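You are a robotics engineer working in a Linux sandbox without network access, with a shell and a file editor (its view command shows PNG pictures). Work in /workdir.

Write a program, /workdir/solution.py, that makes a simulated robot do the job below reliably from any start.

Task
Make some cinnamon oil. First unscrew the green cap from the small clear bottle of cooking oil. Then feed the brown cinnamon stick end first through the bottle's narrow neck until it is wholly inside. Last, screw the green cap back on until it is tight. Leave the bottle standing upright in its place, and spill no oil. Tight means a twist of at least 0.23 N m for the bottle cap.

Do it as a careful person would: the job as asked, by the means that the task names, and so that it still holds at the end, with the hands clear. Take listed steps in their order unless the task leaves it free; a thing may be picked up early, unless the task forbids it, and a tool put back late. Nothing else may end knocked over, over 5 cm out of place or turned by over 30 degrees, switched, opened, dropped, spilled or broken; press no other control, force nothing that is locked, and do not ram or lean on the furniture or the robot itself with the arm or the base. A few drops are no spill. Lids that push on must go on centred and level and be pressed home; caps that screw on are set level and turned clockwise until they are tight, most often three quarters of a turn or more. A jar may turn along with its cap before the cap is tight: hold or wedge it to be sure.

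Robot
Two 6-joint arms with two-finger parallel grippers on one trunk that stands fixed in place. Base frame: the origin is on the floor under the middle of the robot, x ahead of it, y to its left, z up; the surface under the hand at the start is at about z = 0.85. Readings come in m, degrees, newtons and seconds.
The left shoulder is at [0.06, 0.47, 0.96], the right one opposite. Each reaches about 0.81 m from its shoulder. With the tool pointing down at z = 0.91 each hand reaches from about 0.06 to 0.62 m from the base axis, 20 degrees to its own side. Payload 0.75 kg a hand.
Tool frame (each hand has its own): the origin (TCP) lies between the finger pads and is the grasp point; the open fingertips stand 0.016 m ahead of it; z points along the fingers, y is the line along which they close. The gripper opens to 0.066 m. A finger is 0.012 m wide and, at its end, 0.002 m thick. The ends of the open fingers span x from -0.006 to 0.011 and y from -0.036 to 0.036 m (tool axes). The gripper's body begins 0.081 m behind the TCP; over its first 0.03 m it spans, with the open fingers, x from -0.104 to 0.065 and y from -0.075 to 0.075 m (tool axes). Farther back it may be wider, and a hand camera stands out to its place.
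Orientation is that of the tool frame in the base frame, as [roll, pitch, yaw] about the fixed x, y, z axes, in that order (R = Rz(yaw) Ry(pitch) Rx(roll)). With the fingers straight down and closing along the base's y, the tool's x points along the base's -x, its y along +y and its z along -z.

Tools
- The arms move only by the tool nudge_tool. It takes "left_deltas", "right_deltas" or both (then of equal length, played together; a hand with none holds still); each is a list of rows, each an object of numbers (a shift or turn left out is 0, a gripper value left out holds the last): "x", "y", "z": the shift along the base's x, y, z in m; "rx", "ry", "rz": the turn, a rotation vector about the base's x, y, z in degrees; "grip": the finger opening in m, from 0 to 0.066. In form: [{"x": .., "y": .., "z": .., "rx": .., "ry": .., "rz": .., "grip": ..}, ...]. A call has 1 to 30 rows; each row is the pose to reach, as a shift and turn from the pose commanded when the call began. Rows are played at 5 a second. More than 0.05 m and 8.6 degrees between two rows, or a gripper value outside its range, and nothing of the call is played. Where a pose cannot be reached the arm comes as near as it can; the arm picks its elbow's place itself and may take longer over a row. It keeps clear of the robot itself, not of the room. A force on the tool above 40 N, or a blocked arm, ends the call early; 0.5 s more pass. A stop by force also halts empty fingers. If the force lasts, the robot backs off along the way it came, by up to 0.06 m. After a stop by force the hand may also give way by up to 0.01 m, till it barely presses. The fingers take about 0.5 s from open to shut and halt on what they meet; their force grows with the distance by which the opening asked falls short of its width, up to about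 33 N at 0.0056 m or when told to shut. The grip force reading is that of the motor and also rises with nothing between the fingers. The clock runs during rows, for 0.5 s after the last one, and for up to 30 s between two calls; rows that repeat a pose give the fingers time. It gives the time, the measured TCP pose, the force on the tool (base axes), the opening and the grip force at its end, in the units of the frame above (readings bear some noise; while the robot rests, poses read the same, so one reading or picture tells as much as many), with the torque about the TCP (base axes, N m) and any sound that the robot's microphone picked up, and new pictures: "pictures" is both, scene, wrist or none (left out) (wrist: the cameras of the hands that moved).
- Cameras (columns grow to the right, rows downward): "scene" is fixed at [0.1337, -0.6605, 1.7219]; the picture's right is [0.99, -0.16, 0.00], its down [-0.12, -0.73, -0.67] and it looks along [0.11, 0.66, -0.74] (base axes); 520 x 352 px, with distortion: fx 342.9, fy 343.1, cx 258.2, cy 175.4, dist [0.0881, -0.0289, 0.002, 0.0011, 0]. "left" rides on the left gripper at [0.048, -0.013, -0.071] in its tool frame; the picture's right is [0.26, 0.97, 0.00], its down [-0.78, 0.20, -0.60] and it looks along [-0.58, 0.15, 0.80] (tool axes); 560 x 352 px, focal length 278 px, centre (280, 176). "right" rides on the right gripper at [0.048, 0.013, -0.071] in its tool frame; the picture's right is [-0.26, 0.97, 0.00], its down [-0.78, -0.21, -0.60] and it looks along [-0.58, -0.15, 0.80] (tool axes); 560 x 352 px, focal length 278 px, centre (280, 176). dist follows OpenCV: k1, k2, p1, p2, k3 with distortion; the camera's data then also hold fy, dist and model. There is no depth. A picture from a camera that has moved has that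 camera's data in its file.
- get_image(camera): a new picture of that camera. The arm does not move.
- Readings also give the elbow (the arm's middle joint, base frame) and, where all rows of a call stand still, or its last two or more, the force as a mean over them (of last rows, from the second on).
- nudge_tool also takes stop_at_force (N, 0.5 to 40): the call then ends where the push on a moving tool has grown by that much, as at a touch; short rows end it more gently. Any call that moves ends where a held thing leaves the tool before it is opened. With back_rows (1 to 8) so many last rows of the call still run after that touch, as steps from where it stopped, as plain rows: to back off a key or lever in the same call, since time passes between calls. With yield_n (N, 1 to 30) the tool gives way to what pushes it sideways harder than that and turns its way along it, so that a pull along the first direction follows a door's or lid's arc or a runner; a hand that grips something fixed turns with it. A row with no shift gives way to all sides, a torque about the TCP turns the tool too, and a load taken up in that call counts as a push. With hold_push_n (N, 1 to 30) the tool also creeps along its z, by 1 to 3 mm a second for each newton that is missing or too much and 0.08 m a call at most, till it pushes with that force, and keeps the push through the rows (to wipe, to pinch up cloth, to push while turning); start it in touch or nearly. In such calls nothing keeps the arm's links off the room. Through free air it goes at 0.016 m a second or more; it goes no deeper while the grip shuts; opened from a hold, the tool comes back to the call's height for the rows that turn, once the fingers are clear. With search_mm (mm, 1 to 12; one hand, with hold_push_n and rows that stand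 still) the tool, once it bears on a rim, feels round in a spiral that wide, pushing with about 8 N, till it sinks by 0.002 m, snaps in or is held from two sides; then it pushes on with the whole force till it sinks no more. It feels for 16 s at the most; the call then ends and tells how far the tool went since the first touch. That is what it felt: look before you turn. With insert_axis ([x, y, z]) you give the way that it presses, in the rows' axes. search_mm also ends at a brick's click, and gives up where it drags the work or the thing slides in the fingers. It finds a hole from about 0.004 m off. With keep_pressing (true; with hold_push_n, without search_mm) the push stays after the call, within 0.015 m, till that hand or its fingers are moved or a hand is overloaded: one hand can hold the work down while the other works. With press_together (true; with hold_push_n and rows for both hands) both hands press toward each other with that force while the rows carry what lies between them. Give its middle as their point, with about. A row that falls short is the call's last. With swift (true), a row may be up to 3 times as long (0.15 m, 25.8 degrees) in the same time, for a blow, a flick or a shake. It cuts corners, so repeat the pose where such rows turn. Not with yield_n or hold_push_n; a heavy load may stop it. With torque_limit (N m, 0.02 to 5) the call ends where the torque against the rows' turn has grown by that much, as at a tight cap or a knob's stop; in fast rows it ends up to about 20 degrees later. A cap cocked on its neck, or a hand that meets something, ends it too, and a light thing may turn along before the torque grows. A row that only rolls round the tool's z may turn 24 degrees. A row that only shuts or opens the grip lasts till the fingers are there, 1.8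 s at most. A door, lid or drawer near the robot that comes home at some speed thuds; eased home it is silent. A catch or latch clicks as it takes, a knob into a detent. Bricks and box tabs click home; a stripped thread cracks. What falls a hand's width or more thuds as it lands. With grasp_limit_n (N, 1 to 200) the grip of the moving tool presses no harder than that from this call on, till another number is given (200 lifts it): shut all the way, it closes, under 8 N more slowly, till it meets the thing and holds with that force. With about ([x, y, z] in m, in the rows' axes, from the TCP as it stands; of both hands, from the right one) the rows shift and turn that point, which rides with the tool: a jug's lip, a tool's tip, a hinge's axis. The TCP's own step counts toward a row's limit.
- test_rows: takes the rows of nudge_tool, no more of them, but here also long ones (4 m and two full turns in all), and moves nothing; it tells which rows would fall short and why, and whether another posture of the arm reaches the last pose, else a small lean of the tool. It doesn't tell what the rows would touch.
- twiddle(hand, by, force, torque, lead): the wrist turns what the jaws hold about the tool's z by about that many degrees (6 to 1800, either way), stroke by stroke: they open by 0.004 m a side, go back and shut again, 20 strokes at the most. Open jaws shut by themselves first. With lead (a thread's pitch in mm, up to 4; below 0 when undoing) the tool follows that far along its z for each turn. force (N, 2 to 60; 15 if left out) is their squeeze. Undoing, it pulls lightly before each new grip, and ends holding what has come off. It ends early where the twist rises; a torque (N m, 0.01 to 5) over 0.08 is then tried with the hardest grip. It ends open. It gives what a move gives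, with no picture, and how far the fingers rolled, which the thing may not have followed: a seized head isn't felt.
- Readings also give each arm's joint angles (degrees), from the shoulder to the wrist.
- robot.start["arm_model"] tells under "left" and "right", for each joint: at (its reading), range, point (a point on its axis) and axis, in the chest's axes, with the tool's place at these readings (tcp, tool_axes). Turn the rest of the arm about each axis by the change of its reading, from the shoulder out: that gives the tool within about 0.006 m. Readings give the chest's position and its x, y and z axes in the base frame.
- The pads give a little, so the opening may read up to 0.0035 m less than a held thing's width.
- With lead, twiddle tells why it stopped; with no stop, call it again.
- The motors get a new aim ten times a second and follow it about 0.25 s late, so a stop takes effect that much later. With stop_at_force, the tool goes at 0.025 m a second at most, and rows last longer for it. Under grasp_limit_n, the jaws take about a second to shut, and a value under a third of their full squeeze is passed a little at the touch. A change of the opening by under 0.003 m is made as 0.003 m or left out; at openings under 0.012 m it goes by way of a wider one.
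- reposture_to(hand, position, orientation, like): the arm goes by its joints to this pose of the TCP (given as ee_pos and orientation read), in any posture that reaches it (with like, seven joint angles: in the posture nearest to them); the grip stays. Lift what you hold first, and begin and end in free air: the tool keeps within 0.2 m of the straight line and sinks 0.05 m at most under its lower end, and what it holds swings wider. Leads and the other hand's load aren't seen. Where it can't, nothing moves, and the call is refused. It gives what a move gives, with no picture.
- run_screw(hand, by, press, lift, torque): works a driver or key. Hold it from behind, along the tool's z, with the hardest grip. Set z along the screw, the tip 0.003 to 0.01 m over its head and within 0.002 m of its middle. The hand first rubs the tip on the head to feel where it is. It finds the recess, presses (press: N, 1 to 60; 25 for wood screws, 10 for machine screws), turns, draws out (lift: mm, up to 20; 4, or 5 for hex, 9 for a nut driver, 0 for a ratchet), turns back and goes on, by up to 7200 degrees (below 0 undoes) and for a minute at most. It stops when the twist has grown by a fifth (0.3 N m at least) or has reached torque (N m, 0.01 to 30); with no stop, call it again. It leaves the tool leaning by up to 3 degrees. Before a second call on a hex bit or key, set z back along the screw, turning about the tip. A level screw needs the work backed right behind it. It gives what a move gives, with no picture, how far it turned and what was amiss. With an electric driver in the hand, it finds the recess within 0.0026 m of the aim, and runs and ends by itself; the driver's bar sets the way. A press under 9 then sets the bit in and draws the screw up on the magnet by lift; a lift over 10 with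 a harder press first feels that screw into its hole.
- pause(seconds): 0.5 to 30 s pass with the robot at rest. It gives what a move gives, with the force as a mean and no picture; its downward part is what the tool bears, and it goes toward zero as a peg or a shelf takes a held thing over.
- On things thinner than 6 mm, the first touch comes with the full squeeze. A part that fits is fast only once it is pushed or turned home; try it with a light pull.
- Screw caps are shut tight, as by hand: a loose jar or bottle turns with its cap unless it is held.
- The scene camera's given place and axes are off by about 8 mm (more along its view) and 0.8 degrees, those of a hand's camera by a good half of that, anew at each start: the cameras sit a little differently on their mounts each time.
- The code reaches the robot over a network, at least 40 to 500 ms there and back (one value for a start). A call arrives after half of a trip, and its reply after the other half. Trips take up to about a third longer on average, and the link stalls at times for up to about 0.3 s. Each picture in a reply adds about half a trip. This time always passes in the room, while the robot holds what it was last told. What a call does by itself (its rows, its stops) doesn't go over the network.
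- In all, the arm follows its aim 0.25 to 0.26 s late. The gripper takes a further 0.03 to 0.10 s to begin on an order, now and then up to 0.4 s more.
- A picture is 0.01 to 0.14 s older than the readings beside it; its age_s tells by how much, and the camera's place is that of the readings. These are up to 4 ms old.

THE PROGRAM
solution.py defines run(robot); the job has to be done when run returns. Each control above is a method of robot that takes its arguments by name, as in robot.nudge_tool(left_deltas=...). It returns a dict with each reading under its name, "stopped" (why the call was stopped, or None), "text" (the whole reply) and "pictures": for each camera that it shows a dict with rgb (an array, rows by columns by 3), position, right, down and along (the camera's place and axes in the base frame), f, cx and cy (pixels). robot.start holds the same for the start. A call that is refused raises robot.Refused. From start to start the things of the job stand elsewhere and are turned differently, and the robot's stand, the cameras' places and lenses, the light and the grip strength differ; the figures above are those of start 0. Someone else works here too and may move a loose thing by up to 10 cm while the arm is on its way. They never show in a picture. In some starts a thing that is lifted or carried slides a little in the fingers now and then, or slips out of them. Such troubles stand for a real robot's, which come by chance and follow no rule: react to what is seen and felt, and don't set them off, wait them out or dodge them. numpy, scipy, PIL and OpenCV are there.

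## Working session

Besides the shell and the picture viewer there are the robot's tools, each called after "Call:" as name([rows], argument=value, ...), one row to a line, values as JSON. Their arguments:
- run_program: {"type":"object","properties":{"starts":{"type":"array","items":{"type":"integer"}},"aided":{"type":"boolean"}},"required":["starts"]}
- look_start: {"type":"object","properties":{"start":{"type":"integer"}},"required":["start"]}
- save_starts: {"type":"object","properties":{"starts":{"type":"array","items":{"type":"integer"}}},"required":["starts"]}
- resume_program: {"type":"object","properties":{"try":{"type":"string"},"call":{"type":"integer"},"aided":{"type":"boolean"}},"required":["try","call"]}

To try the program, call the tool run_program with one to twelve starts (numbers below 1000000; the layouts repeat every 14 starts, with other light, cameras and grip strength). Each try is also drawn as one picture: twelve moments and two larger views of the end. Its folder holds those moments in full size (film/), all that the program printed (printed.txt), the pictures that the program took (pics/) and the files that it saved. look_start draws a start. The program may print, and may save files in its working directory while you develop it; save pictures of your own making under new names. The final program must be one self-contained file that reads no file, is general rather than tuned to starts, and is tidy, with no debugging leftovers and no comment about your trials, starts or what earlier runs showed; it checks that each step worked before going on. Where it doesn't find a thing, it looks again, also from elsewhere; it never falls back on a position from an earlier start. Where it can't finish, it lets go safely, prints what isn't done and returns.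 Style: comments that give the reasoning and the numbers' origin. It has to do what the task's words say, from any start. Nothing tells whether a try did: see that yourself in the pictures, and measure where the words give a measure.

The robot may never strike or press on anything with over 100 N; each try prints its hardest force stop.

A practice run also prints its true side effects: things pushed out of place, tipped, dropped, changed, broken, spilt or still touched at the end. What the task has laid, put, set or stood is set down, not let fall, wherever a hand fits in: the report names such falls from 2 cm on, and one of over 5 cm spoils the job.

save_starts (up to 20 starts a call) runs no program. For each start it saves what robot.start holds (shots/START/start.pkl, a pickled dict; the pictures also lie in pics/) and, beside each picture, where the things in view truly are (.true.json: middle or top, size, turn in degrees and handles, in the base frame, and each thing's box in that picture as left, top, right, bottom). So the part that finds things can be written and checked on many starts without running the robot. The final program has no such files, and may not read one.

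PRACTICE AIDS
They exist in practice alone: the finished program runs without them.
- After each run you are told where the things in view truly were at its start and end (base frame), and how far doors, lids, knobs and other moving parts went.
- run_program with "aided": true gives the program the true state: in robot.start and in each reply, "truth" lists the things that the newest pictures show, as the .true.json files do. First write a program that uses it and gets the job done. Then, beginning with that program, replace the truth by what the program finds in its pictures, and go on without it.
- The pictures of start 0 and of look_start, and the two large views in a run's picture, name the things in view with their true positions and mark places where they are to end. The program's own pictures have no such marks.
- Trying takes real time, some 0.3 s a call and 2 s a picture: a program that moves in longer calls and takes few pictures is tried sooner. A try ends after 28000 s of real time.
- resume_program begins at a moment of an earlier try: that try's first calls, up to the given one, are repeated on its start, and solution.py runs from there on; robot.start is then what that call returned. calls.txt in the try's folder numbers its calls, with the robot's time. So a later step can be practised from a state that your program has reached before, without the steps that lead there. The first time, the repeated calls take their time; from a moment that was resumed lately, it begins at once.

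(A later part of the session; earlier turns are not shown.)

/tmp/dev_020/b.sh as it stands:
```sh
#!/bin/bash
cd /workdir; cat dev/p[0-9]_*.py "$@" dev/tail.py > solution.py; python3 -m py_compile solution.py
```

```bash
cd /workdir; cat dev/p2_vision.py; cat dev/tail.py
```

```text
# ---------------------------------------------------------------- pictures

class View:
    """A picture together with the best known pose of its camera."""

    def __init__(self, picture, origin=None, axes=None):
        self.rgb = np.asarray(picture["rgb"])
        self.origin = np.array(picture["position"], float) if origin is None else origin
        self.axes = (np.column_stack([picture[k] for k in ("right", "down", "along")])
                     if axes is None else axes)
        self.focal = np.array([picture["f"], picture.get("fy", picture["f"])], float)
        # Pixel centres lie at whole array indices, half a pixel short of the given centre.
        self.centre = np.array([picture["cx"], picture["cy"]], float) - 0.5
        self.dist = np.array(picture.get("dist", np.zeros(5)), float)

    def local(self, points):
        return (np.asarray(points) - self.origin) @ self.axes

    def project(self, points):
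        c = self.local(points)
        xy = c[..., :2] / np.maximum(c[..., 2:], 1e-3)
        if self.dist.any():
            k1, k2, p1, p2, k3 = self.dist
            x, y = xy[..., 0], xy[..., 1]
            r2 = x * x + y * y
            radial = 1 + r2 * (k1 + r2 * (k2 + r2 * k3))
            xy = np.stack([x * radial + 2 * p1 * x * y + p2 * (r2 + 2 * x * x),
                           y * radial + p1 * (r2 + 2 * y * y) + 2 * p2 * x * y], -1)
        return self.centre + self.focal * xy

    def ray(self, pixels):
        xy = (np.asarray(pixels, float) - self.centre) / self.focal
        if self.dist.any():
            xy = cv2.undistortPoints(xy.reshape(-1, 1, 2), np.eye(3), self.dist).reshape(xy.shape)
        return unit(np.concatenate([xy, np.ones_like(xy[..., :1])], -1) @ self.axes.T)

    def on_level(self, pixels, z):
        """Where the pixels' rays meet the level plane at height z."""
        d = self.ray(pixels)
        return self.origin + d * (z - self.origin[2]) / np.minimum(d[..., 2:], -1e-3)

    def inside(self, pixels, margin=2):
        size = np.array(self.rgb.shape[1::-1])
        return np.all((pixels >= margin) & (pixels <= size - 1 - margin), axis=-1)

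    def pixels_per_m(self, point):
        return self.focal[0] / max(self.local(point)[2], 1e-3)

    def smooth(self, sigma=0.7):
        return cv2.GaussianBlur(self.rgb.astype(np.float32), (0, 0), sigma)


def sample(image, pixels):
    return map_coordinates(image, [pixels[..., 1], pixels[..., 0]], order=1, mode="nearest")


def find_peaks(measure, pixels, normals, reach):
    """Along each normal, the place within `reach` pixels where `measure` is greatest,
    to a fraction of a pixel, and how great it is there."""
    steps = np.arange(-reach, reach + 0.01, 0.25)
    value = measure(pixels[:, None] + normals[:, None] * steps[None, :, None], normals[:, None])
    peak = value.max(1)
    near = np.abs(steps - steps[value.argmax(1)][:, None]) < 2
    weight = np.maximum(value - 0.5 * peak[:, None], 0) * near
    offset = (weight * steps).sum(1) / np.maximum(weight.sum(1), 1e-9)
    return pixels + normals * offset[:, None], peak


def find_edges(image, pixels, normals, reach):
    """Where `image` rises most steeply along each normal, and by how much."""
    return find_peaks(lambda at, n: sample(image, at + 0.75 * n) - sample(image, at - 0.75 * n), pixels, normals, reach)


def normals_of(view, points, tangents):
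    """The points' pixels, and the normals there of the curves along `tangents`."""
    pixels = view.project(points)
    along = unit(view.project(points + 1e-4 * tangents) - pixels)
    return pixels, np.column_stack([along[:, 1], -along[:, 0]])


def softened(gaps, scale):
    """Misfits whose squares grow only slowly beyond `scale` (Cauchy), so that stray edges count little."""
    return np.sign(gaps) * scale * np.sqrt(np.log1p((gaps / scale) ** 2))


def blobs(mask, least):
    """Pixel coordinates of each connected patch of at least `least` pixels."""
    count, labels, stats, _ = cv2.connectedComponentsWithStats(mask.astype(np.uint8))
    return [np.argwhere(labels == i)[:, ::-1].astype(float)
            for i in range(1, count) if stats[i, cv2.CC_STAT_AREA] >= least]


# ---- the fingers: they tell how a hand's camera really sits on its mount

def finger_outline(opening):
    """Points on the three straight edges by which each finger stands out against the
    counter (tool frame), their tangents, and the finger's side. The figures are a fit
    to 80 pictures with differently mounted cameras, to 0.1 pixel."""
    points, tangents, sides = [], [], []
    for side in (-1, 1):
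        y = side * (opening / 2 - 0.00013)
        for start, way, lengths in (
                ([-0.0007, y, 0.016], [1, 0, 0], np.linspace(0.0012, 0.0088, 8)),
                ([-0.0007, y, 0.016], [0.323, -side * 0.081, 1], -np.linspace(0.002, 0.035, 16)),
                ([0.0093, y + side * 0.00175, 0.016], [0.2, side * 0.436, -1], np.linspace(0.002, 0.028, 16))):
            points.append(np.array(start) + np.outer(lengths, way))
            tangents += [unit(way)] * len(lengths)
            sides += [side] * len(lengths)
    return np.vstack(points), np.array(tangents), np.array(sides)[:, None]


def fit_mount(pictures, origin, axes):
    """The camera's true place and axes in the tool frame, from pictures of the empty
    fingers [(picture, opening)], and the share of edge points that agree with it."""
    def view_at(picture, error):
        return View(picture, origin + error[:3], turn(error[3:]) @ axes)

    greys = [View(picture).smooth().mean(2) + 10 for picture, _ in pictures]
    # The mount is up to 15 mm off: try every shift, scoring dark inside and light outside.
    steps = np.arange(-0.018, 0.0181, 0.0012)
    shifts = np.stack(np.meshgrid(steps, steps, steps), -1).reshape(-1, 3)
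    score = 0
    for (picture, opening), grey in zip(pictures, greys):
        points, tangents, sides = (a[::2] for a in finger_outline(opening))
        view = view_at(picture, np.zeros(6))
        out = 3 * sides * normals_of(view, points, tangents)[1]
        pixels, shade = view.project(points - shifts[:, None]), np.log(grey)
        score = score + np.clip(sample(shade, pixels + out) - sample(shade, pixels - out), -0.4, 0.4).mean(1)
    error = np.r_[shifts[np.argmax(score)], 0, 0, 0]
    for reach in (6, 4, 2, 2):
        seen = []
        for (picture, opening), grey in zip(pictures, greys):
            points, tangents, sides = finger_outline(opening)
            pixels, normals = normals_of(view_at(picture, error), points, tangents)
            edges, rise = find_edges(grey, pixels, normals * sides, reach)
            seen.append((picture, points[rise > 8], edges[rise > 8], normals[rise > 8]))

        def misfit(e):
            gaps = [((view_at(picture, e).project(points) - edges) * normals).sum(1) / 0.4
                    for picture, points, edges, normals in seen]
            return np.concatenate(gaps + [e[:3] / 0.006, e[3:] / 0.2])
        fit = least_squares(misfit, error, x_scale="jac", loss="cauchy", f_scale=1.5)
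        error = fit.x
    agree = np.sum(np.abs(fit.fun[:-6]) < 2.5) / (len(points) * len(pictures))
    return origin + error[:3], turn(error[3:]) @ axes, agree


# ---- the green cap

def greenness(rgb):
    """Rises from 0 on greys in proportion to the green in a pixel, glare or not."""
    return rgb[..., 1] - 0.5 * (rgb[..., 0] + rgb[..., 2])


def green_mask(view, level=0.13):
    rgb = view.smooth(0.8)
    return (rgb[..., 1] - np.maximum(rgb[..., 0], rgb[..., 2])) / (rgb[..., 1] + 20) > level


def cap_outline(eye, centre, axis=UP):
    """Points on the outline of the cap's green outside as seen from `eye`, their
    tangents, and which of them lie on the rim of its open side."""
    a, b = across(axis)
    phi = np.linspace(0, 2 * np.pi, 72, endpoint=False)[:, None]
    out, round_ = a * np.cos(phi) + b * np.sin(phi), b * np.cos(phi) - a * np.sin(phi)
    facing, parts = out @ (eye - centre) > CAP_R, []
    for end in (1, -1):
        edge = facing != (end * (eye - centre) @ axis > CAP_H / 2)
        parts.append((centre + CAP_R * out[edge] + end * CAP_H / 2 * axis, round_[edge], np.full(edge.sum(), end < 0)))
    x, y = (eye - centre) @ a, (eye - centre) @ b
    if np.hypot(x, y) > CAP_R:
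        for side in (-1, 1):
            phi = np.arctan2(y, x) + side * np.arccos(CAP_R / np.hypot(x, y))
            wall = centre + CAP_R * (a * np.cos(phi) + b * np.sin(phi))
            parts.append((wall + np.outer(np.linspace(-0.4, 0.4, 8) * CAP_H, axis), np.tile(axis, (8, 1)), np.zeros(8, bool)))
    return [np.concatenate(p) for p in zip(*parts)]


def fit_cap(view, centre, axis=None, play=0.05):
    """Moves the cap's outline onto the picture's green edges, by about `play` at most up or down. Gives its
    middle, its axis and the share of the outline that lies on such an edge. With a guess of the `axis` it is
    free to tilt; else it is level on the bottle, where the green tamper ring blurs its lower rim."""
    image, start = -greenness(view.smooth()), centre
    axis, sway, rim_weight = (UP, 1e-3, 0.2) if axis is None else (axis, 20.0, 1.0)
    for reach in (6, 6, 4, 3, 2, 2):
        points, tangents, rim = cap_outline(view.origin, centre, axis)
        pixels, normals = normals_of(view, points, tangents)
        normals *= np.sign(((pixels - pixels.mean(0)) * normals).sum(1))[:, None]
        edges, rise = find_edges(image, pixels, normals, reach)
        weights = np.where(rim, rim_weight, 1.0)
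        used = weights * (rise > 2.5) * view.inside(pixels, reach + 1)

        def gaps(x):
            moved = centre + x[:3] + (points - centre) @ turn(x[3:] * sway @ across(axis)).T
            return ((view.project(moved) - edges) * normals).sum(1)
        x = least_squares(lambda x: np.r_[softened(gaps(x) * used, reach / 4), x[:3] / 0.05, x[3:], (centre + x[:3] - start)[2] / play],
                          np.zeros(5), x_scale=[1e-3, 1e-3, 1e-3, 0.1, 0.1]).x
        share = np.sum(used * (np.abs(gaps(x)) < 1.2)) / weights.sum()
        centre, axis = centre + x[:3], turn(x[3:] * sway @ across(axis)) @ axis
    return centre, axis, share


def caps_in(view):
    """Middles of the upright caps that a hand camera's picture shows whole, clearest first.
    Lit from above the cap is a strong green; its wall alone is dull and streaked with glints."""
    found = []
    for level in (0.13, 0.07):
        mask = cv2.morphologyEx(green_mask(view, level).astype(np.uint8), cv2.MORPH_CLOSE, np.ones((3, 3)))
        for blob in blobs(mask, 120):
            hull = cv2.moments(cv2.convexHull(blob.astype(np.float32)))
            if not view.inside(blob).all() or len(blob) < 0.6 * hull["m00"] or hull["m00"] < 100:
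                continue
            # Its apparent size gives its distance.
            way, distance = view.ray(np.array([hull["m10"], hull["m01"]]) / hull["m00"]), 0.15
            for _ in range(3):
                outline = view.project(cap_outline(view.origin, view.origin + distance * way)[0])
                distance *= np.sqrt(cv2.contourArea(cv2.convexHull(outline.astype(np.float32))) / hull["m00"])
            if 0.05 < distance < 0.6:
                found.append(fit_cap(view, view.origin + distance * way))
    return [centre for centre, _, share in sorted(found, key=lambda f: -f[2]) if share > 0.65]


def on_counter(p):
    """Whether p is over the part of the counter that the hands can work on."""
    return 0.12 < p[0] < 0.70 and -0.50 < p[1] < 0.35


def caps_in_scene(view):
    """Places where the scene picture may show the shut bottle's cap, likeliest first."""
    green, found = greenness(view.smooth()), []
    for blob in blobs(green_mask(view, 0.11), 12):
        centre = view.on_level(blob.mean(0), CAP_Z)
        if on_counter(centre):
            outline = view.project(cap_outline(view.origin, centre)[0])
            size = len(blob) / cv2.contourArea(cv2.convexHull(outline.astype(np.float32)))
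            if 0.3 < size < 2.2:
                # The cap's mirror image in the steel is far paler than the cap.
                found.append((np.mean(sample(green, blob)) * min(size, 1 / size) ** 0.5, centre))
    return [centre for _, centre in sorted(found, key=lambda f: -f[0])]


# ---- the gripped bottle's wall: its label and the oil's level tell whether it slides

WALL_STEP = 0.0005


def wall_pixels(view, middle):
    """A grid on the near side of the bottle's straight wall, in rows from the bottom up."""
    out = np.array([flat(heading_of(view.origin - middle) + aside) for aside in range(-30, 31, 3)])
    return view.project(middle + BOTTLE_R * out + np.arange(-0.042, 0.033, WALL_STEP)[:, None, None] * UP)


def wall_slide(before, now, pixels):
    """How far the bottle has slid down between two pictures from the hand that holds it."""
    old, new = (np.tanh(np.diff(sample(np.log(view.smooth().mean(2) + 20), pixels), axis=0) / 0.05) for view in (before, now))
    likeness = [np.sum(old[rows:] * new[:len(new) - rows]) for rows in range(60)]
    return WALL_STEP * int(np.argmax(likeness))


# ---- the green tamper ring: it stays on the clear neck and marks the open mouth

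def find_ring(view, near, within, play=0.002):
    """The middle of the ring, sought up to `within` from `near` at the standing bottle's
    height and then let move up or down by about `play`; or None."""
    # From below it is no longer green but black against the ceiling, with four times the contrast.
    image = greenness(view.smooth()) if view.origin[2] > RING_Z else -view.smooth().mean(2) / 4
    phi = np.linspace(0, 2 * np.pi, 40, endpoint=False)
    out = np.column_stack([np.cos(phi), np.sin(phi), 0 * phi])
    tangents = np.cross(UP, out)
    # The far half shows only faintly through the neck, and a held cap may hide it.
    weights = np.where(out @ unit(at_height(view.origin - near, 0)) > -0.2, 1.0, 0.3)
    width = 0.003 * view.pixels_per_m(at_height(near, RING_Z)) + 0.5

    def ridge(at, n):
        return sample(image, at) - np.maximum(sample(image, at + width * n), sample(image, at - width * n))

    steps = np.arange(-within, within, 0.0012)
    centres = at_height(near, RING_Z) + np.stack(np.meshgrid(steps, steps, [0.0]), -1).reshape(-1, 3)
    centres = centres[view.inside(view.project(centres), 6)]
    if not len(centres):
        return None
    normals = normals_of(view, at_height(near, RING_Z) + RING_R * out, tangents)[1]
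    score = np.clip(ridge(view.project(centres[:, None] + RING_R * out[::2]), normals[::2]), -4, 14) @ weights[::2]
    centre = centres[np.argmax(score)]
    for reach in (4, 3, 2, 2):
        points = centre + RING_R * out
        pixels, normals = normals_of(view, points, tangents)
        ridges, height = find_peaks(ridge, pixels, normals, reach)
        used = weights * (height > 4) * view.inside(pixels, reach + 1)

        def gaps(d):
            return ((view.project(points + d) - ridges) * normals).sum(1)
        fit = least_squares(lambda d: np.r_[softened(gaps(d) * used, 0.7), d / 0.05, (centre[2] + d[2] - RING_Z) / play],
                            np.zeros(3), x_scale=1e-3)
        share = np.sum(used * (np.abs(gaps(fit.x)) < 1.2)) / weights.sum()
        centre = centre + fit.x
    dbg("ring", centre, round(share, 2))
    return centre if share > 0.5 else None


# ---- the cinnamon stick

def redness(rgb):
    return (rgb[..., 0] - rgb[..., 1]) / (rgb[..., 0] + 20)


def hue(rgb):
    """Where green lies between blue (0) and red (1): 0.25 to 0.35 on the stick in 40 scene
    pictures, under 0.2 on pink and red things, over 0.4 on the oil and on pale wood."""
    return (rgb[..., 1] - rgb[..., 2]) / np.maximum(rgb[..., 0] - rgb[..., 2], 1)


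def sticks_in(view):
    """Sticks that the picture shows lying on the counter, likeliest first: (middle, direction, length)."""
    rgb, found = view.smooth(0.6), []
    for level in (0.30, 0.21, 0.13):      # glare pales the stick; its mirror image widens it
        for blob in blobs(redness(rgb) > level, 15):
            if not view.inside(blob).all() or view.ray(blob)[:, 2].max() > -0.2:
                continue
            points = view.on_level(blob, COUNTER + STICK_H / 2)
            spread, ways = np.linalg.eigh(np.cov(points[:, :2].T))
            way, middle = at_height(ways[:, 1], 0), points.mean(0)
            way *= np.sign(way @ (middle - view.origin)) or 1
            # The far end shows crisply by its top rim; the near one is hollow and runs into its mirror image.
            far, near = ((view.on_level(blob, COUNTER + STICK_H) - middle) @ way).max(), ((points - middle) @ way).min()
            middle, length, width = middle + (far - STICK_L / 2) * way, far - near, np.sqrt(12 * max(spread[0], 0))
            colour = hue(rgb[blob[:, 1].astype(int), blob[:, 0].astype(int)].mean(0))
            doubt = np.hypot((length - STICK_L) / 0.007, (colour - 0.31) / 0.04) + max(0, width - 0.018) / 0.004
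            if on_counter(middle) and width > 0.005 and doubt < 4:
                found.append((doubt, middle, way, length))
    found.sort(key=lambda f: f[0])
    return [f[1:] for i, f in enumerate(found) if all(np.linalg.norm(f[1] - g[1]) > 0.03 for g in found[:i])]


def hanging_stick(view, grip, tip):
    """Two pixels on the middle line of the stick that is expected to run from `grip` (just
    clear of the fingers) to `tip`; the second is its free end. None if it isn't seen."""
    rgb = view.smooth(0.6)
    image = np.clip(redness(rgb), 0, 0.3) * np.exp(-((hue(rgb) - 0.31) / 0.16) ** 2)
    top, end = view.project(np.array([grip, tip]))
    scale, length = view.pixels_per_m(tip), np.linalg.norm(end - top)
    half = (STICK_W + STICK_H) / 4 * scale

    def contrast(at, n):
        return (sample(image, at + 0.45 * half * n) + sample(image, at - 0.45 * half * n)
                - sample(image, at + 1.6 * half * n) - sample(image, at - 1.6 * half * n)) / 2

    # It may have swung or slid in the fingers: try lines up to 40 degrees and 15 mm off.
    swung = np.arctan2(*(end - top)[::-1]) + np.radians(np.arange(-40, 41, 2.0))
    ways = np.column_stack([np.cos(swung), np.sin(swung)])[:, None, None]
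    normals = ways[..., ::-1] * [1, -1]
    lines = (top + normals * np.arange(-0.015 * scale, 0.015 * scale)[:, None, None]
             + ways * np.linspace(0, 0.75 * length, 16)[:, None])
    score = contrast(lines, normals).mean(2)
    i, j = np.unravel_index(np.argmax(score), score.shape)
    top, way, normal = lines[i, j, 0], ways[i, 0, 0], normals[i, 0, 0]
    if score[i, j] < 0.06:
        return None
    # The end is where the middle line stops looking like the stick.
    steps = np.arange(0, length + 0.025 * scale, 0.5)
    likeness = sum(sample(image, top + way * steps[:, None] + k * half * normal) for k in (-0.4, 0, 0.4)) / 3
    own = np.median(likeness[steps < 0.6 * length])
    reach = steps[np.argmax(np.cumsum(np.minimum(likeness, own) - own / 2))]
    # Its two edges give the middle line to a fraction of a pixel.
    steps = np.linspace(0.05, 0.92, 24) * reach
    line, normals = top + way * steps[:, None], np.tile(normal, (24, 1))
    (one, rise), (other, fall) = (find_edges(-image, line + side * half * normal, side * normals, 4) for side in (1, -1))
    offsets, used = ((one + other) / 2 - line) @ normal, np.minimum(rise, fall) > 0.1 * own
    if used.sum() < 8:
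        return None
    a, b = least_squares(lambda x: softened((x[0] + x[1] * steps / reach - offsets)[used], 0.5), [0.0, 0.0]).x
    return np.array([top + a * normal, top + reach * way + (a + b) * normal])


def stick_inside(view, bottle):
    """Whether a view from below shows the stick afloat in the open bottle: against the
    ceiling, its top stands out of the oil into the shoulder, and the neck is clear."""
    red = redness(view.smooth())
    sideways = np.linspace(-0.016, 0.016, 17)[:, None, None] * flat(heading_of(bottle - view.origin) + 90)
    shoulder, neck = (sample(red, view.project(at_height(bottle, RING_Z) + sideways + np.linspace(*heights, 10)[:, None] * UP))
                      for heights in ((-0.036, -0.024), (0.004, 0.02)))
    brown = np.percentile(neck, 25) + 0.08
    dbg("inside", np.mean(shoulder > brown).round(2), np.mean(neck > brown).round(2))
    return np.mean(shoulder > brown) > 0.08 and np.mean(neck > brown) < 0.15

import pickle as _pk, builtins as _bi, traceback as _tb, copy as _cp
_LOG=[]; _NOW=[0.]; _CALLS=[0]; _TRUTH=[None]; _MARKS={}
def mm(v): return None if v is None else np.round(np.asarray(v)*1e3,1)
def truth():
    t=_TRUTH[0] or []
    return ' '.join('%s(%d,%d,%d y%d t%d)'%(x['name'][:3],*np.round(np.array(x['centre'])*1e3),x['yaw'],x['tilt']) for x in t if ('cinn' in x['name'] or 'cooking' in x['name'] or (x['name']=='bottle cap' and abs(x['size'][0]-.032)<.0011 and abs(x['size'][2]-.016)<.0011)))
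class _Spy:
    def __init__(s,r): s._r=r; s.start=r.start; s.Refused=r.Refused; _LOG.append(('start',{},dict(r.start)))
    def __getattr__(s,n):
        f=getattr(s._r,n)
        def g(**kw):
            _CALLS[0]+=1
            r=f(**kw); _LOG.append((n,kw,dict(r))); _NOW[0]=r.get('t',_NOW[0]); _TRUTH[0]=r.get('truth',_TRUTH[0])
            if r.get('stopped'): dbg('STOPPED',n,r['stopped'][:150])
            for l in r.get('text','').split('\n'):
                if l.startswith(('sound','heard','micro')): dbg('SOUND',l)
            return r
        return g
_OUT=open('dbg.txt','w')
def dbg(*a):
    np.set_printoptions(suppress=True,linewidth=200,precision=4,legacy='1.25')
    _bi.print('[%d %.0fs]'%(len(_LOG)-1,_NOW[0]),*a,file=_OUT,flush=True)
def keep(tag,**kw): _LOG.append(('keep',dict(kw,tag=tag),{}))
def mark(job,name):
    dbg('=====',name,'call',_CALLS[0])
    strip=lambda o:_cp.deepcopy({k:v for k,v in o.__dict__.items() if k not in('link','left','right','first_scene')})
    _MARKS[name]=dict(job=strip(job),left=strip(job.left),right=strip(job.right),calls=_CALLS[0],start=job.link.robot.start)
_run=run
def _resume(robot):
    run_,name=RESUME[:2]; m=_pk.load(open(f'/workdir/runs/{run_}/marks.pkl','rb'))[name]
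    now=robot.start; robot.start=m['start']; job=Job(robot); job.link.reading=now; _CALLS[0]=m['calls']
    job.__dict__.update(m['job']); job.left.__dict__.update(m['left']); job.right.__dict__.update(m["right"])
    for n in RESUME[2:]:
        mark(job,n); (getattr(job,n) if hasattr(job,n) else lambda: globals()[n](job))()
def run(robot):
    try: (_resume if 'RESUME' in globals() else _run)(_Spy(robot))
    except Exception as e: dbg(_tb.format_exc()); _bi.print('FAIL',repr(e))
    finally: _pk.dump(_LOG,open('log.pkl','wb')); _pk.dump(_MARKS,open('marks.pkl','wb'))
_view=Arm.view
def _v(s,pic,q):
    v=_view(s,pic,q); p,R=s.pose(q); keep('view',hand=s.hand,origin=v.origin,axes=v.axes,q=q,p=p,R=R,pic=pic,zero=s.zero.copy(),opening=s.opening(),t=_NOW[0]); return v
Arm.view=_v
_play=Arm.play
def _p(s,aims,*a,**k):
    q0=s.joints(); a0=s.aim.copy(); r=_play(s,aims,*a,**k); keep('aim',hand=s.hand,q0=q0,a0=a0,aims=np.array(aims),q=s.joints(),t=_NOW[0],opening=s.opening()); return r
Arm.play=_p
```

```bash
cd /workdir; sed -n 286,356p dev/p4_job.py; cat dev/sum.py dev/d.sh dev/r.sh dev/off.py; dev/b.sh
```

```text
        return arm.pose(q)[1]

    def cap_in_fingers(self, z):
        """The middle of the cap at height z, in the frame of the left hand whose open fingers are round it."""
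        view = self.left.look()
        p, R = self.left.pose()
        cap, _, share = fit_cap(view, at_height(p, z), play=1e-4)
        dbg("cap in fingers", mm(R.T @ (cap - p)), round(share, 2))
        if share < 0.5:
            raise Trouble("the cap is not between the left hand's fingers")
        return R.T @ (cap - p)

    def grip_cap(self, z, spin):
        """Grips the cap at height z on the bottle, if it is there, with the wrist at `spin` and right on the wrist's
        axis: else turning would drag the bottle round. Seen before and after a half turn, that axis lies midway."""
        arm = self.left
        if arm.grips(CAP_GRIP) or arm.opening() < OPEN - 0.005 or self.clearance(arm, arm.joints()) < 0.01:
            self.withdraw(arm, 0.03)
        R = self.over_bottle(0.04, spin - np.sign(spin) * 180)
        seen = self.cap_near(arm.look(), self.bottle, 0.03)
        if seen is None:
            return False
        arm.move(at_height(seen, z + CAP_DEPTH), R, 0.0015, tries=3, step=0.008)
        first = self.cap_in_fingers(z)
        arm.play([arm.aim + [0, 0, 0, 0, 0, np.sign(spin) * 180]])
        off = self.cap_in_fingers(z)
        aim, R = at_height((first + off) / 2, CAP_DEPTH), R @ turn([0, 0, 180])
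        for _ in range(6):
            if np.all(np.abs(off - aim) < [0.0007, 0.0007, 0.0015]):
                break
            arm.glide(arm.pose()[0] + R @ (off - aim), R, free=True)
            off = self.cap_in_fingers(z)
        arm.grip(0.0, 200)
        dbg("cap grip", arm.opening(), arm.read("gripper_force"), mm(aim), truth())
        if not arm.grips(CAP_GRIP):
            raise Trouble("the fingers did not close on the cap")
        return True

    def unscrew(self):
        arm = self.left
        if not (self.holding and self.right.grips(BOTTLE_GRIP)):
            self.face_bottle()
            self.hold_bottle()
        lifted = arm.grips(CAP_GRIP) and arm.pose()[0][2] > CAP_Z + 0.03
        if not lifted and self.grip_cap(CAP_Z, -SPIN):
            arm.twist(30, 4)        # slowly while it is tight
            arm.twist(SPIN - arm.aim[5], 8)
            dbg("turned", arm.read("ft_torque"), arm.opening(), truth())
            # A light pull tells whether it is off: else the hand stays down or the bottle comes along.
            (p, R), bottle_height = arm.pose(), self.right.pose()[0][2]
            arm.glide(p + 0.014 * UP, R, step=0.003)
            risen, dragged = arm.pose()[0][2] - p[2], self.right.pose()[0][2] - bottle_height
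            dbg("pull", mm(risen), mm(dragged), arm.opening(), truth())
            if risen - dragged < 0.006:
                arm.glide(p, R, step=0.003)
                raise Trouble("the cap has not come off")
            arm.move(p + 0.06 * UP, R, 0.005, step=0.008)
        if find_ring(arm.look(), self.bottle, 0.015) is None:
            raise Trouble("the open neck is not seen")
        self.shut, self.cap_depth = False, CAP_DEPTH
        self.watch(-25)

    def held_cap(self, view):
        """The middle of the held cap's open side and the cap's axis, in the left hand's frame."""
        p, R = self.left.pose()
        for deeper in (0, 0.005, 0.01):     # it may have slid towards the fingertips
            cap, axis, share = fit_cap(view, p + R @ [0, 0, self.cap_depth + deeper], -R[:, 2])
            if share > 0.7:
                self.cap_depth = (cap - p) @ R[:, 2]
                dbg("held cap", mm(R.T @ (cap - p)), np.degrees(axis @ R)[:2].round(1), round(share, 2))
                return (cap - CAP_H / 2 * axis - p) @ R, axis @ R
import sys,glob,re,pickle,numpy as np
def rot(r):
    from scipy.spatial.transform import Rotation as R
    return R.from_euler('xyz',r,degrees=True).as_matrix()
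for d in sorted(glob.glob(f'/workdir/runs/{sys.argv[1]}_*'),key=lambda d:int(d.split('start')[-1])):
    t=open(d+'/dbg.txt').read(); out=[d.split('/')[-1]]
    out+=['cap'+str([float(x) for x in m.split()]) for m in re.findall(r'held cap \[([^]]*)\]',t)]
    out+=['up:t'+m for m in re.findall(r'stick up.*cin\(.* t(\d+)\) bot',t)]
    out+=['set:%.0f'%(float(m.split()[2])-935) for m in re.findall(r'set down \[([^]]*)\]',t)]
    out+=['T'+m.split(',',2)[2][-30:] for m in re.findall(r'tight \[([^]]*)\]',t)]
    out+=re.findall(r'(?:TROUBLE|STOPPED|Trouble:|Error:)(.{0,70})',t)
    print(*out)
#!/bin/bash
cd /workdir; r=${1:-$(ls -d runs/* | tail -1 | cut -d/ -f2)}; grep -v '] go \|^    \|^  File' runs/$r/dbg.txt | cut -c1-${2:-240}
#!/bin/bash
# usage: r.sh RUN MARK step... [EXTRA=file]
cd /workdir; python3 - "$@" <<'P'
import sys,pickle
a=sys.argv[1:]; m=pickle.load(open(f'/workdir/runs/{a[0]}/marks.pkl','rb'))[a[1]]
open('/workdir/dev/res.py','w').write(f'\nRESUME={a!r}\n'); print('call',m['calls'])
P
dev/b.sh $EXTRA dev/res.py
import sys,glob,pickle,os; sys.path.insert(0,'/workdir/dev')
from mont import mont
for _f in sorted(glob.glob('/workdir/dev/p[0-9]_*.py')): exec(compile(open(_f).read(),_f,'exec'))
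np.set_printoptions(suppress=True,linewidth=200,precision=4)
def dbg(*a): print(*a)
def keep(*a,**k): pass
def rundir(run): return sorted(glob.glob(f'/workdir/runs/{run}*'))[-1] if not glob.glob(f'/workdir/runs/{run}') else f'/workdir/runs/{run}'
def load(run):
    L=pickle.load(open(rundir(run)+'/log.pkl','rb')); V={}
    for i,(n,kw,r) in enumerate(L):
        for c,p in (r.get('pictures') or {}).items():
            v=View(p); v.name=c; v.i=i; v.kw={}; V[i if n!='start' or c=='scene' else (-1 if c=='left' else -2)]=v
            if c!='scene':
                for n2,k2,_ in L[i+1:i+4]:
                    if n2=='keep' and k2['tag']=='view' and k2['pic'] is p: v.origin,v.axes,v.kw=k2['origin'],k2['axes'],k2
    return L,V
def dots(im,px,col=(255,0,0),s=1,r=.6):
    for u in np.atleast_2d(px):
        if np.all(np.abs(u)<1e4): cv2.circle(im,tuple(np.round(((u+.5)*s-.5)*16).astype(int)),int(16*r),col,-1,cv2.LINE_AA,4)
def lab(im,t): cv2.putText(im,str(t),(4,14),0,0.45,(255,255,0),1); return im
def crop(v,c,h,s,g=1,px=None):
    M=np.array([[s,0,(h-c[0])*s+(s-1)/2],[0,s,(h-c[1])*s+(s-1)/2]],float)
    im=cv2.warpAffine((255*(v.rgb/255.)**g).astype(np.uint8),M,(int(2*h*s),int(2*h*s)),flags=cv2.INTER_CUBIC)
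    if px is not None: dots(im,np.asarray(px)-c+h,s=s,r=.9)
    return lab(im,v.i)
if __name__=='__main__':
    L,V=load(sys.argv[1])
    if len(sys.argv)==2: print(' '.join(f'{i}{v.name[0]}' for i,v in V.items())); sys.exit()
    sel=eval(sys.argv[2]); ks=list(V)
    mont([lab(V[k].rgb.copy(),f'{k} {V[k].name}') for k in sel],int(sys.argv[3]) if len(sys.argv)>3 else 3,'/workdir/dev/m.png',float(sys.argv[4]) if len(sys.argv)>4 else 1)
```

Call:
run_program(starts=[17,18,23,25,7,12], aided=true)

```text
start 17: the program ran to its end; ended at 369 s after 204 calls; force stops 0; side effects: none; picture: runs/023_start17/film.png
truly, at the start (base frame, m): cooking oil bottle middle [0.397, 0.108, 0.939], turned 91.0 degrees; cinnamon stick middle [0.398, -0.294, 0.856], turned 40.0 degrees; saucepan lid middle [0.5, 0.617, 0.965], turned 90.0 degrees; saucepan middle [0.5, 0.7, 0.899], turned 90.0 degrees; bottle cap middle [0.397, 0.108, 1.023], turned 91.0 degrees; teaspoon middle [0.54, -0.64, 0.857], turned 90.0 degrees
truly, at the end (base frame, m): cooking oil bottle middle [0.395, 0.108, 0.939], turned 96.0 degrees; saucepan middle [0.5, 0.7, 0.899], turned 90.0 degrees; bottle cap middle [0.395, 0.108, 1.023], turned 160.0 degrees; teaspoon middle [0.54, -0.64, 0.857], turned 90.0 degrees
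Done: the stick is in the oil, the cap is tight and the bottle stands in its place.

start 18: the program ran to its end; ended at 381 s after 201 calls; force stops 0; side effects: none; picture: runs/023_start18/film.png
truly, at the start (base frame, m): cooking oil bottle middle [0.336, 0.114, 0.939], turned 50.0 degrees; cinnamon stick middle [0.466, -0.178, 0.856], turned 178.0 degrees; saucepan lid middle [0.55, 0.617, 0.965], turned 90.0 degrees; bottle cap middle [0.336, 0.114, 1.023], turned 50.0 degrees; saucepan middle [0.55, 0.7, 0.899], turned 90.0 degrees; teaspoon middle [0.59, -0.64, 0.857], turned 90.0 degrees
truly, at the end (base frame, m): cooking oil bottle middle [0.332, 0.115, 0.939], turned 49.0 degrees; saucepan lid middle [0.55, 0.617, 0.965], turned 90.0 degrees; bottle cap middle [0.332, 0.115, 1.023], turned 100.0 degrees; saucepan middle [0.55, 0.7, 0.899], turned 90.0 degrees; teaspoon middle [0.59, -0.64, 0.857], turned 90.0 degrees
Done: the stick is in the oil, the cap is tight and the bottle stands in its place.

start 23: the program ran to its end; ended at 629 s after 303 calls; force stops 0; side effects: none; picture: runs/023_start23/film.png
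truly, at the start (base frame, m): cooking oil bottle middle [0.268, -0.03, 0.939], turned -31.0 degrees; cinnamon stick middle [0.455, -0.054, 0.856], turned 5.0 degrees; saucepan lid middle [0.5, 0.667, 0.965], turned 90.0 degrees; teaspoon middle [0.54, -0.59, 0.857], turned 90.0 degrees; saucepan middle [0.5, 0.75, 0.899], turned 90.0 degrees; dahlia middle [0.66, 0.338, 0.952], turned -1.0 degrees; bud vase middle [0.633, 0.35, 0.917], turned 0.0 degrees
truly, at the end (base frame, m): cooking oil bottle middle [0.269, -0.029, 0.939], turned -32.0 degrees; saucepan lid middle [0.5, 0.667, 0.965], turned 90.0 degrees; teaspoon middle [0.54, -0.59, 0.857], turned 90.0 degrees; saucepan middle [0.5, 0.75, 0.899], turned 90.0 degrees; dahlia middle [0.66, 0.338, 0.952], turned -1.0 degrees; bud vase middle [0.633, 0.35, 0.917], turned 0.0 degrees
Done: the stick is in the oil, the cap is tight and the bottle stands in its place.

start 25: the program ran to its end; ended at 402 s after 228 calls; force stops 0; side effects: none; picture: runs/023_start25/film.png
truly, at the start (base frame, m): cooking oil bottle middle [0.462, 0.034, 0.939], turned 21.0 degrees; cinnamon stick middle [0.429, -0.101, 0.856], turned -97.0 degrees; saucepan lid middle [0.5, 0.717, 0.965], turned 90.0 degrees; teaspoon middle [0.54, -0.54, 0.857], turned 90.0 degrees; dahlia middle [0.66, 0.388, 0.952], turned -1.0 degrees; saucepan middle [0.5, 0.8, 0.899], turned 90.0 degrees; bud vase middle [0.633, 0.4, 0.917], turned 0.0 degrees
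truly, at the end (base frame, m): cooking oil bottle middle [0.462, 0.034, 0.939], turned 23.0 degrees; teaspoon middle [0.54, -0.54, 0.857], turned 90.0 degrees
Done: the stick is in the oil, the cap is tight and the bottle stands in its place.

start 7: the program ran to its end; ended at 418 s after 241 calls; force stops 0; side effects: none; picture: runs/023_start7/film.png
truly, at the start (base frame, m): cooking oil bottle middle [0.37, -0.008, 0.939], turned -98.0 degrees; cinnamon stick middle [0.464, -0.282, 0.856], turned -11.0 degrees; bottle cap middle [0.37, -0.008, 1.023], turned -98.0 degrees; saucepan lid middle [0.5, 0.667, 0.965], turned 90.0 degrees; saucepan middle [0.5, 0.75, 0.899], turned 90.0 degrees; dahlia middle [0.66, 0.338, 0.952], turned -1.0 degrees; bud vase middle [0.633, 0.35, 0.917], turned 0.0 degrees
truly, at the end (base frame, m): cooking oil bottle middle [0.371, -0.008, 0.939], turned -97.0 degrees; bottle cap middle [0.371, -0.008, 1.023], turned -35.0 degrees; saucepan middle [0.5, 0.75, 0.899], turned 90.0 degrees
Setback in putting the cinnamon stick in: stopped (right hand): the held thing left the tool; the commanded pose is now the measured one.
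Done: the stick is in the oil, the cap is tight and the bottle stands in its place.

start 12: the program ran to its end; ended at 399 s after 231 calls; force stops 0; side effects: none; picture: runs/023_start12/film.png
truly, at the start (base frame, m): cooking oil bottle middle [0.524, 0.078, 0.939], turned -79.0 degrees; cinnamon stick middle [0.35, -0.227, 0.856], turned 55.0 degrees; saucepan lid middle [0.5, 0.717, 0.965], turned 90.0 degrees; teaspoon middle [0.54, -0.54, 0.857], turned 90.0 degrees; dahlia middle [0.66, 0.388, 0.952], turned -1.0 degrees; saucepan middle [0.5, 0.8, 0.899], turned 90.0 degrees; bud vase middle [0.633, 0.4, 0.917], turned 0.0 degrees
truly, at the end (base frame, m): cooking oil bottle middle [0.524, 0.077, 0.939], turned -77.0 degrees; teaspoon middle [0.54, -0.54, 0.857], turned 90.0 degrees; saucepan middle [0.5, 0.8, 0.899], turned 90.0 degrees
Setback in putting the cinnamon stick in: stopped (right hand): the held thing left the tool; the commanded pose is now the measured one.
Done: the stick is in the oil, the cap is tight and the bottle stands in its place.
```

```bash
cd /workdir; dev/d.sh 023_start23 200 | grep -v 'ring \|] left \[\|] right \['
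```

```text
[0 0s] ===== check_cameras call 0
[4 3s] left mount [ 8.7 -4.8 -8.4] [0.8 0.4 0.1] 0.98125
[8 7s] right mount [ 0.5  1.5 -4. ] [-0.1  0.  -0.4] 0.99375
[8 7s] ===== fetch_bottle call 4
[9 7s] guess [ 286.1  -34.9 1023. ]
[39 40s] before bottle [ 262.8  -25.4 1021.6] moved 2.0 coo(268,-30,939 y-31 t0) cin(455,-54,856 y5 t0) bot(268,-30,1023 y-31 t0)
[45 47s] bottle grip 0.0502 33.4 coo(267,-30,939 y-31 t0) cin(455,-54,856 y5 t0) bot(267,-30,1024 y-31 t0)
[53 52s] stage 18.5 [262.7 -24.6 953.4] coo(268,-28,939 y-31 t0) cin(455,-54,856 y5 t0) bot(267,-27,1024 y-31 t0)
[57 56s] set down [262.2 -24.4 953.1] 0.0505 coo(267,-27,939 y-31 t0) cin(455,-54,856 y5 t0) bot(267,-27,1024 y-31 t0)
[66 65s] before bottle [ 262.8  -21.9 1022.5] moved 2.6 coo(267,-27,939 y-31 t0) cin(455,-54,856 y5 t0) bot(267,-27,1023 y-31 t0)
[72 72s] bottle grip 0.0499 33.3 coo(267,-27,939 y-31 t0) cin(455,-54,856 y5 t0) bot(267,-27,1024 y-31 t0)
[82 79s] stage 23.5 [262.7 -21.8 957.9] coo(269,-24,939 y-28 t1) cin(455,-54,856 y5 t0) bot(270,-25,1024 y-28 t1)
[86 83s] set down [262.6 -21.  957.8] 0.0509 coo(268,-23,939 y-28 t1) cin(455,-54,856 y5 t0) bot(269,-24,1024 y-28 t1)
[96 93s] before bottle [ 262.3  -18.2 1021.8] moved 2.8 coo(268,-23,939 y-28 t0) cin(455,-54,856 y5 t0) bot(268,-23,1023 y-28 t0)
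[102 101s] bottle grip 0.0502 33.1 coo(268,-23,939 y-28 t0) cin(455,-54,856 y5 t0) bot(268,-23,1024 y-28 t0)
[110 106s] stage 0.0 [263.5 -18.9 951.8] coo(269,-24,956 y-27 t0) cin(455,-54,856 y5 t0) bot(270,-23,1040 y-27 t0)
[115 110s] stage 13.5 [280.9  17.1 955.2] coo(282,2,939 y-28 t1) cin(455,-54,856 y5 t0) bot(282,3,1024 y-28 t1)
[120 114s] stage 0.0 [295.1  49.8 966.7] coo(292,23,943 y-28 t1) cin(455,-54,856 y5 t0) bot(291,24,1028 y-28 t1)
[133 126s] stage 12.5 [313.6  86.6 963.5] coo(310,60,939 y-28 t1) cin(455,-54,856 y5 t0) bot(311,61,1024 y-28 t1)
[146 137s] stage 3.5 [331.4 119.3 964.5] coo(327,89,942 y-28 t16) cin(455,-54,856 y5 t0) bot(337,110,1023 y-28 t16)
[148 140s] set down [332.6 121.5 964.2] 0.0454 coo(328,91,941 y-28 t17) cin(455,-54,856 y5 t0) bot(339,114,1021 y-28 t17)
[160 151s] guess [ 332.2   64.2 1023. ]
[192 185s] before bottle [ 308.6   73.3 1022.5] moved 1.8 coo(316,69,939 y-31 t0) cin(455,-54,856 y5 t0) bot(316,69,1023 y-31 t0)
[196 191s] bottle grip 0.0502 33.2 coo(316,69,939 y-31 t0) cin(455,-54,856 y5 t0) bot(316,69,1024 y-31 t0)
[206 198s] stage 14.5 [309.1  73.  952.3] coo(317,69,942 y-31 t0) cin(455,-54,856 y5 t0) bot(317,69,1027 y-31 t0)
[212 204s] set down [307.6  73.7 949.4] 0.0504 coo(315,70,939 y-31 t1) cin(455,-54,856 y5 t0) bot(315,70,1024 y-31 t1)
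[223 214s] before bottle [ 308.   75. 1022.] moved 1.3 coo(315,71,939 y-31 t0) cin(455,-54,856 y5 t0) bot(315,71,1023 y-31 t0)
[231 224s] bottle grip 0.0503 32.8 coo(314,71,939 y-31 t0) cin(455,-54,856 y5 t0) bot(314,71,1024 y-31 t0)
[239 229s] stage 0.0 [307.3  74.8 950.8] coo(313,71,954 y-31 t0) cin(455,-54,856 y5 t0) bot(314,72,1039 y-31 t0)
[246 234s] stage 0.0 [318.3  98.1 954.8] coo(325,94,959 y-31 t0) cin(455,-54,856 y5 t0) bot(325,94,1043 y-31 t0)
[251 238s] stage 0.0 [330.7 118.7 953.6] coo(337,115,957 y-31 t0) cin(455,-54,856 y5 t0) bot(337,115,1042 y-31 t0)
[259 247s] set down [330.7 119.4 935.6] 0.0503 coo(337,115,939 y-31 t1) cin(455,-54,856 y5 t0) bot(337,115,1024 y-31 t1)
[272 259s] before bottle [ 330.2  120.1 1022.3] moved 0.9 coo(338,116,939 y-31 t0) cin(455,-54,856 y5 t0) bot(338,116,1023 y-31 t0)
[296 283s] ===== unscrew call 139
[301 286s] before bottle [ 331.   121.2 1023.2] moved 1.9 coo(338,116,939 y-31 t0) cin(455,-54,856 y5 t0) bot(338,116,1023 y-31 t0)
[307 294s] bottle grip 0.0497 33.0 coo(338,116,939 y-31 t0) cin(455,-54,856 y5 t0) bot(338,116,1024 y-31 t0)
[320 305s] cap in fingers [-1.   0.5  6.7] 0.91
[325 312s] cap in fingers [1.7 2.1 7.5] 0.86
[330 316s] cap in fingers [1.  2.4 8.5] 0.84
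[335 319s] cap in fingers [-0.4  1.9  5.8] 0.82
[340 322s] cap in fingers [0.6 2.  6.1] 0.84
[345 326s] cap in fingers [1.6 0.7 7.5] 0.81
[350 329s] cap in fingers [0.4 1.6 5.4] 0.77
[352 331s] cap grip 0.0302 33.1 [0.3 1.3 6. ] coo(338,116,939 y-31 t0) cin(455,-54,856 y5 t0) bot(338,117,1024 y-31 t0)
[357 344s] turned [0.33, 0.15, -0.05] 0.0302 coo(337,117,939 y-31 t0) cin(455,-54,856 y5 t0) bot(338,117,1028 y-55 t0)
[359 347s] pull 13.9 0.2 0.0302 coo(337,117,939 y-31 t0) cin(455,-54,856 y5 t0) bot(338,117,1042 y-55 t0)
[365 354s] ===== put_stick_in call 170
[374 363s] before bottle [ 330.3  121.8 1011.8] moved 1.0 coo(337,116,939 y-31 t0) cin(455,-54,856 y5 t0) bot(317,207,1124 y-167 t52)
[376 364s] stick guess [476.4 -61.2 855.5]
[381 371s] stick [(array([ 0.449 , -0.0496,  0.8555]), array([ 0.9951,  0.0992, -0.    ]), 0.0853771995915577)]
[385 374s] stick close [(array([ 0.9,  0.3, -0. ]), 1.0, 84.0)] [ 0.9951  0.0992 -0.    ] coo(337,116,939 y-31 t0) cin(455,-54,856 y5 t0) bot(316,207,1126 y-167 t52)
[390 378s] stick close [(array([ 0.9, -0.2,  0. ]), 1.0, 87.5)] [ 0.9951  0.0992 -0.    ] coo(337,116,939 y-31 t0) cin(455,-54,856 y5 t0) bot(316,207,1126 y-167 t52)
[396 385s] down [-0.1  0.6  0.6] [2.6, 4.4, 3.8]
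[398 388s] stick grip 0.0133 13.5 coo(337,116,939 y-31 t0) cin(455,-55,856 y6 t0) bot(317,207,1126 y-167 t52)
[400 391s] stick up 0.0133 [-60.9  -0.3  24.9] coo(337,116,939 y-31 t0) cin(450,-54,906 y6 t0) bot(317,207,1126 y-167 t52)
[400 391s] ===== feed_stick call 188
[414 406s] stick fit [-5.3  1.3  2.8] 1.6 coo(337,116,939 y-31 t0) cin(339,119,1099 y-61 t90) bot(256,159,1125 y-117 t52)
[427 416s] stick fit [-0.8  0.5 -0.3] 0.5 coo(337,116,939 y-31 t0) cin(338,115,1090 y49 t91) bot(312,210,1127 y-166 t53)
[439 426s] in 2.6 [1.5 1.9 2.2] coo(337,116,939 y-31 t0) cin(339,118,1068 y70 t91) bot(312,210,1127 y-166 t53)
[441 429s] deep 52.6 [1.9 1.1 1.9] coo(338,117,939 y-31 t1) cin(339,117,1025 y69 t91) bot(311,210,1127 y-166 t53)
[447 436s] dropped coo(337,116,939 y-31 t0) cin(341,116,943 y7 t100) bot(311,209,1128 y-166 t53)
[452 442s] before bottle [ 330.2  121.5 1012. ] moved 0.3 coo(337,116,939 y-31 t0) cin(341,116,943 y7 t100) bot(311,210,1128 y-166 t53)
[452 442s] inside 0.38 0.0
[452 442s] ===== screw_on call 211
[455 443s] before bottle [ 330.3  121.7 1012.1] moved 0.2 coo(337,116,939 y-31 t0) cin(341,116,943 y7 t100) bot(311,210,1128 y-166 t53)
[459 448s] held cap [0.2 0.7 6.1] [0.9 0.5] 0.97
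[459 448s] gap [ 0.5  0.9 45.4] coo(337,116,939 y-31 t0) cin(341,116,943 y7 t100) bot(338,117,1082 y-63 t0)
[464 452s] held cap [0.1 0.8 6.3] [ 0.9 -0.3] 0.86
[464 452s] gap [ 1.3 -0.9  7.1] coo(337,116,939 y-31 t0) cin(341,116,943 y7 t100) bot(339,115,1044 y-62 t0)
[469 456s] held cap [0.  0.8 6.4] [ 1.1 -0. ] 0.83
[469 456s] gap [ 1.1 -0.8  2.3] coo(337,116,939 y-31 t0) cin(341,116,943 y7 t100) bot(339,115,1039 y-63 t0)
[474 459s] held cap [0.1 0.7 6.2] [0.6 0.2] 0.89
[474 459s] gap [ 0.3 -0.1  4.1] coo(337,116,939 y-31 t0) cin(341,116,943 y7 t100) bot(337,116,1041 y-63 t1)
[479 463s] held cap [0.1 0.7 6.2] [0.8 0.1] 0.83
[479 463s] tried [ 0.3  0.5 -4.9] 0.8823649940104461 coo(337,116,939 y-31 t0) cin(341,116,943 y7 t100) bot(337,117,1032 y-63 t0)
[481 466s] seated [-0.8  1.6 -9.9] coo(336,117,939 y-31 t0) cin(333,116,896 y3 t99) bot(336,118,1027 y-63 t0)
[492 475s] before bottle [ 328.6  121.7 1025.9] moved 1.9 coo(335,117,939 y-31 t0) cin(333,116,896 y4 t100) bot(335,117,1027 y-63 t0)
[496 481s] bottle grip 0.05 33.2 coo(336,117,939 y-31 t0) cin(334,114,896 y15 t101) bot(336,117,1027 y-63 t0)
[506 491s] cap in fingers [ 0.6 -0.4  6.3] 0.97
[511 498s] cap in fingers [-0.8  1.4  6.6] 0.95
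[516 501s] cap in fingers [-1.6  0.7  2.3] 0.93
[521 504s] cap in fingers [0.1 0.2 5.5] 0.94
[523 507s] cap grip 0.0298 33.4 [-0.1  0.5  6. ] coo(336,117,939 y-31 t0) cin(334,114,896 y15 t101) bot(336,117,1027 y-63 t0)
[573 553s] tight [0.08, 0.06, 0.3, 0.32, 0.35, 0.43, 0.49, 0.52, 0.72] 273 0.1 0.0298 coo(335,117,939 y-31 t0) cin(333,114,896 y13 t101) bot(335,118,1024 y26 t0)
[577 557s] ===== return_bottle call 269
[591 572s] before bottle [ 328.   120.9 1022.1] moved 0.9 coo(336,117,939 y-31 t0) cin(333,114,896 y14 t101) bot(336,117,1023 y27 t0)
[597 580s] bottle grip 0.05 33.3 coo(335,117,939 y-31 t0) cin(333,114,896 y14 t101) bot(335,117,1023 y27 t0)
[607 586s] stage 0.0 [326.9 121.2 951.8] coo(334,117,956 y-31 t0) cin(332,114,913 y13 t100) bot(335,118,1041 y27 t0)
[612 590s] stage 0.0 [311.8  83.8 956.8] coo(319,80,961 y-31 t0) cin(317,77,918 y14 t101) bot(319,80,1045 y27 t0)
[617 594s] stage 0.0 [293.6  47.2 954.8] coo(300,43,959 y-31 t0) cin(298,40,916 y14 t101) bot(300,43,1044 y27 t0)
[622 598s] stage 0.0 [280.5  10.5 957.6] coo(287,7,962 y-31 t0) cin(285,4,919 y15 t101) bot(287,6,1047 y27 t0)
[627 602s] stage 2.0 [263.7 -24.9 953.6] coo(268,-32,957 y-32 t2) cin(266,-34,914 y15 t103) bot(267,-35,1041 y26 t2)
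[635 611s] set down [263.5 -24.7 936.2] 0.049 coo(268,-32,940 y-32 t2) cin(266,-33,897 y15 t103) bot(267,-35,1024 y26 t2)
[648 623s] before bottle [ 262.8  -25.8 1021.5] moved 1.3 coo(269,-29,939 y-32 t0) cin(266,-33,896 y13 t102) bot(269,-29,1023 y26 t0)
```

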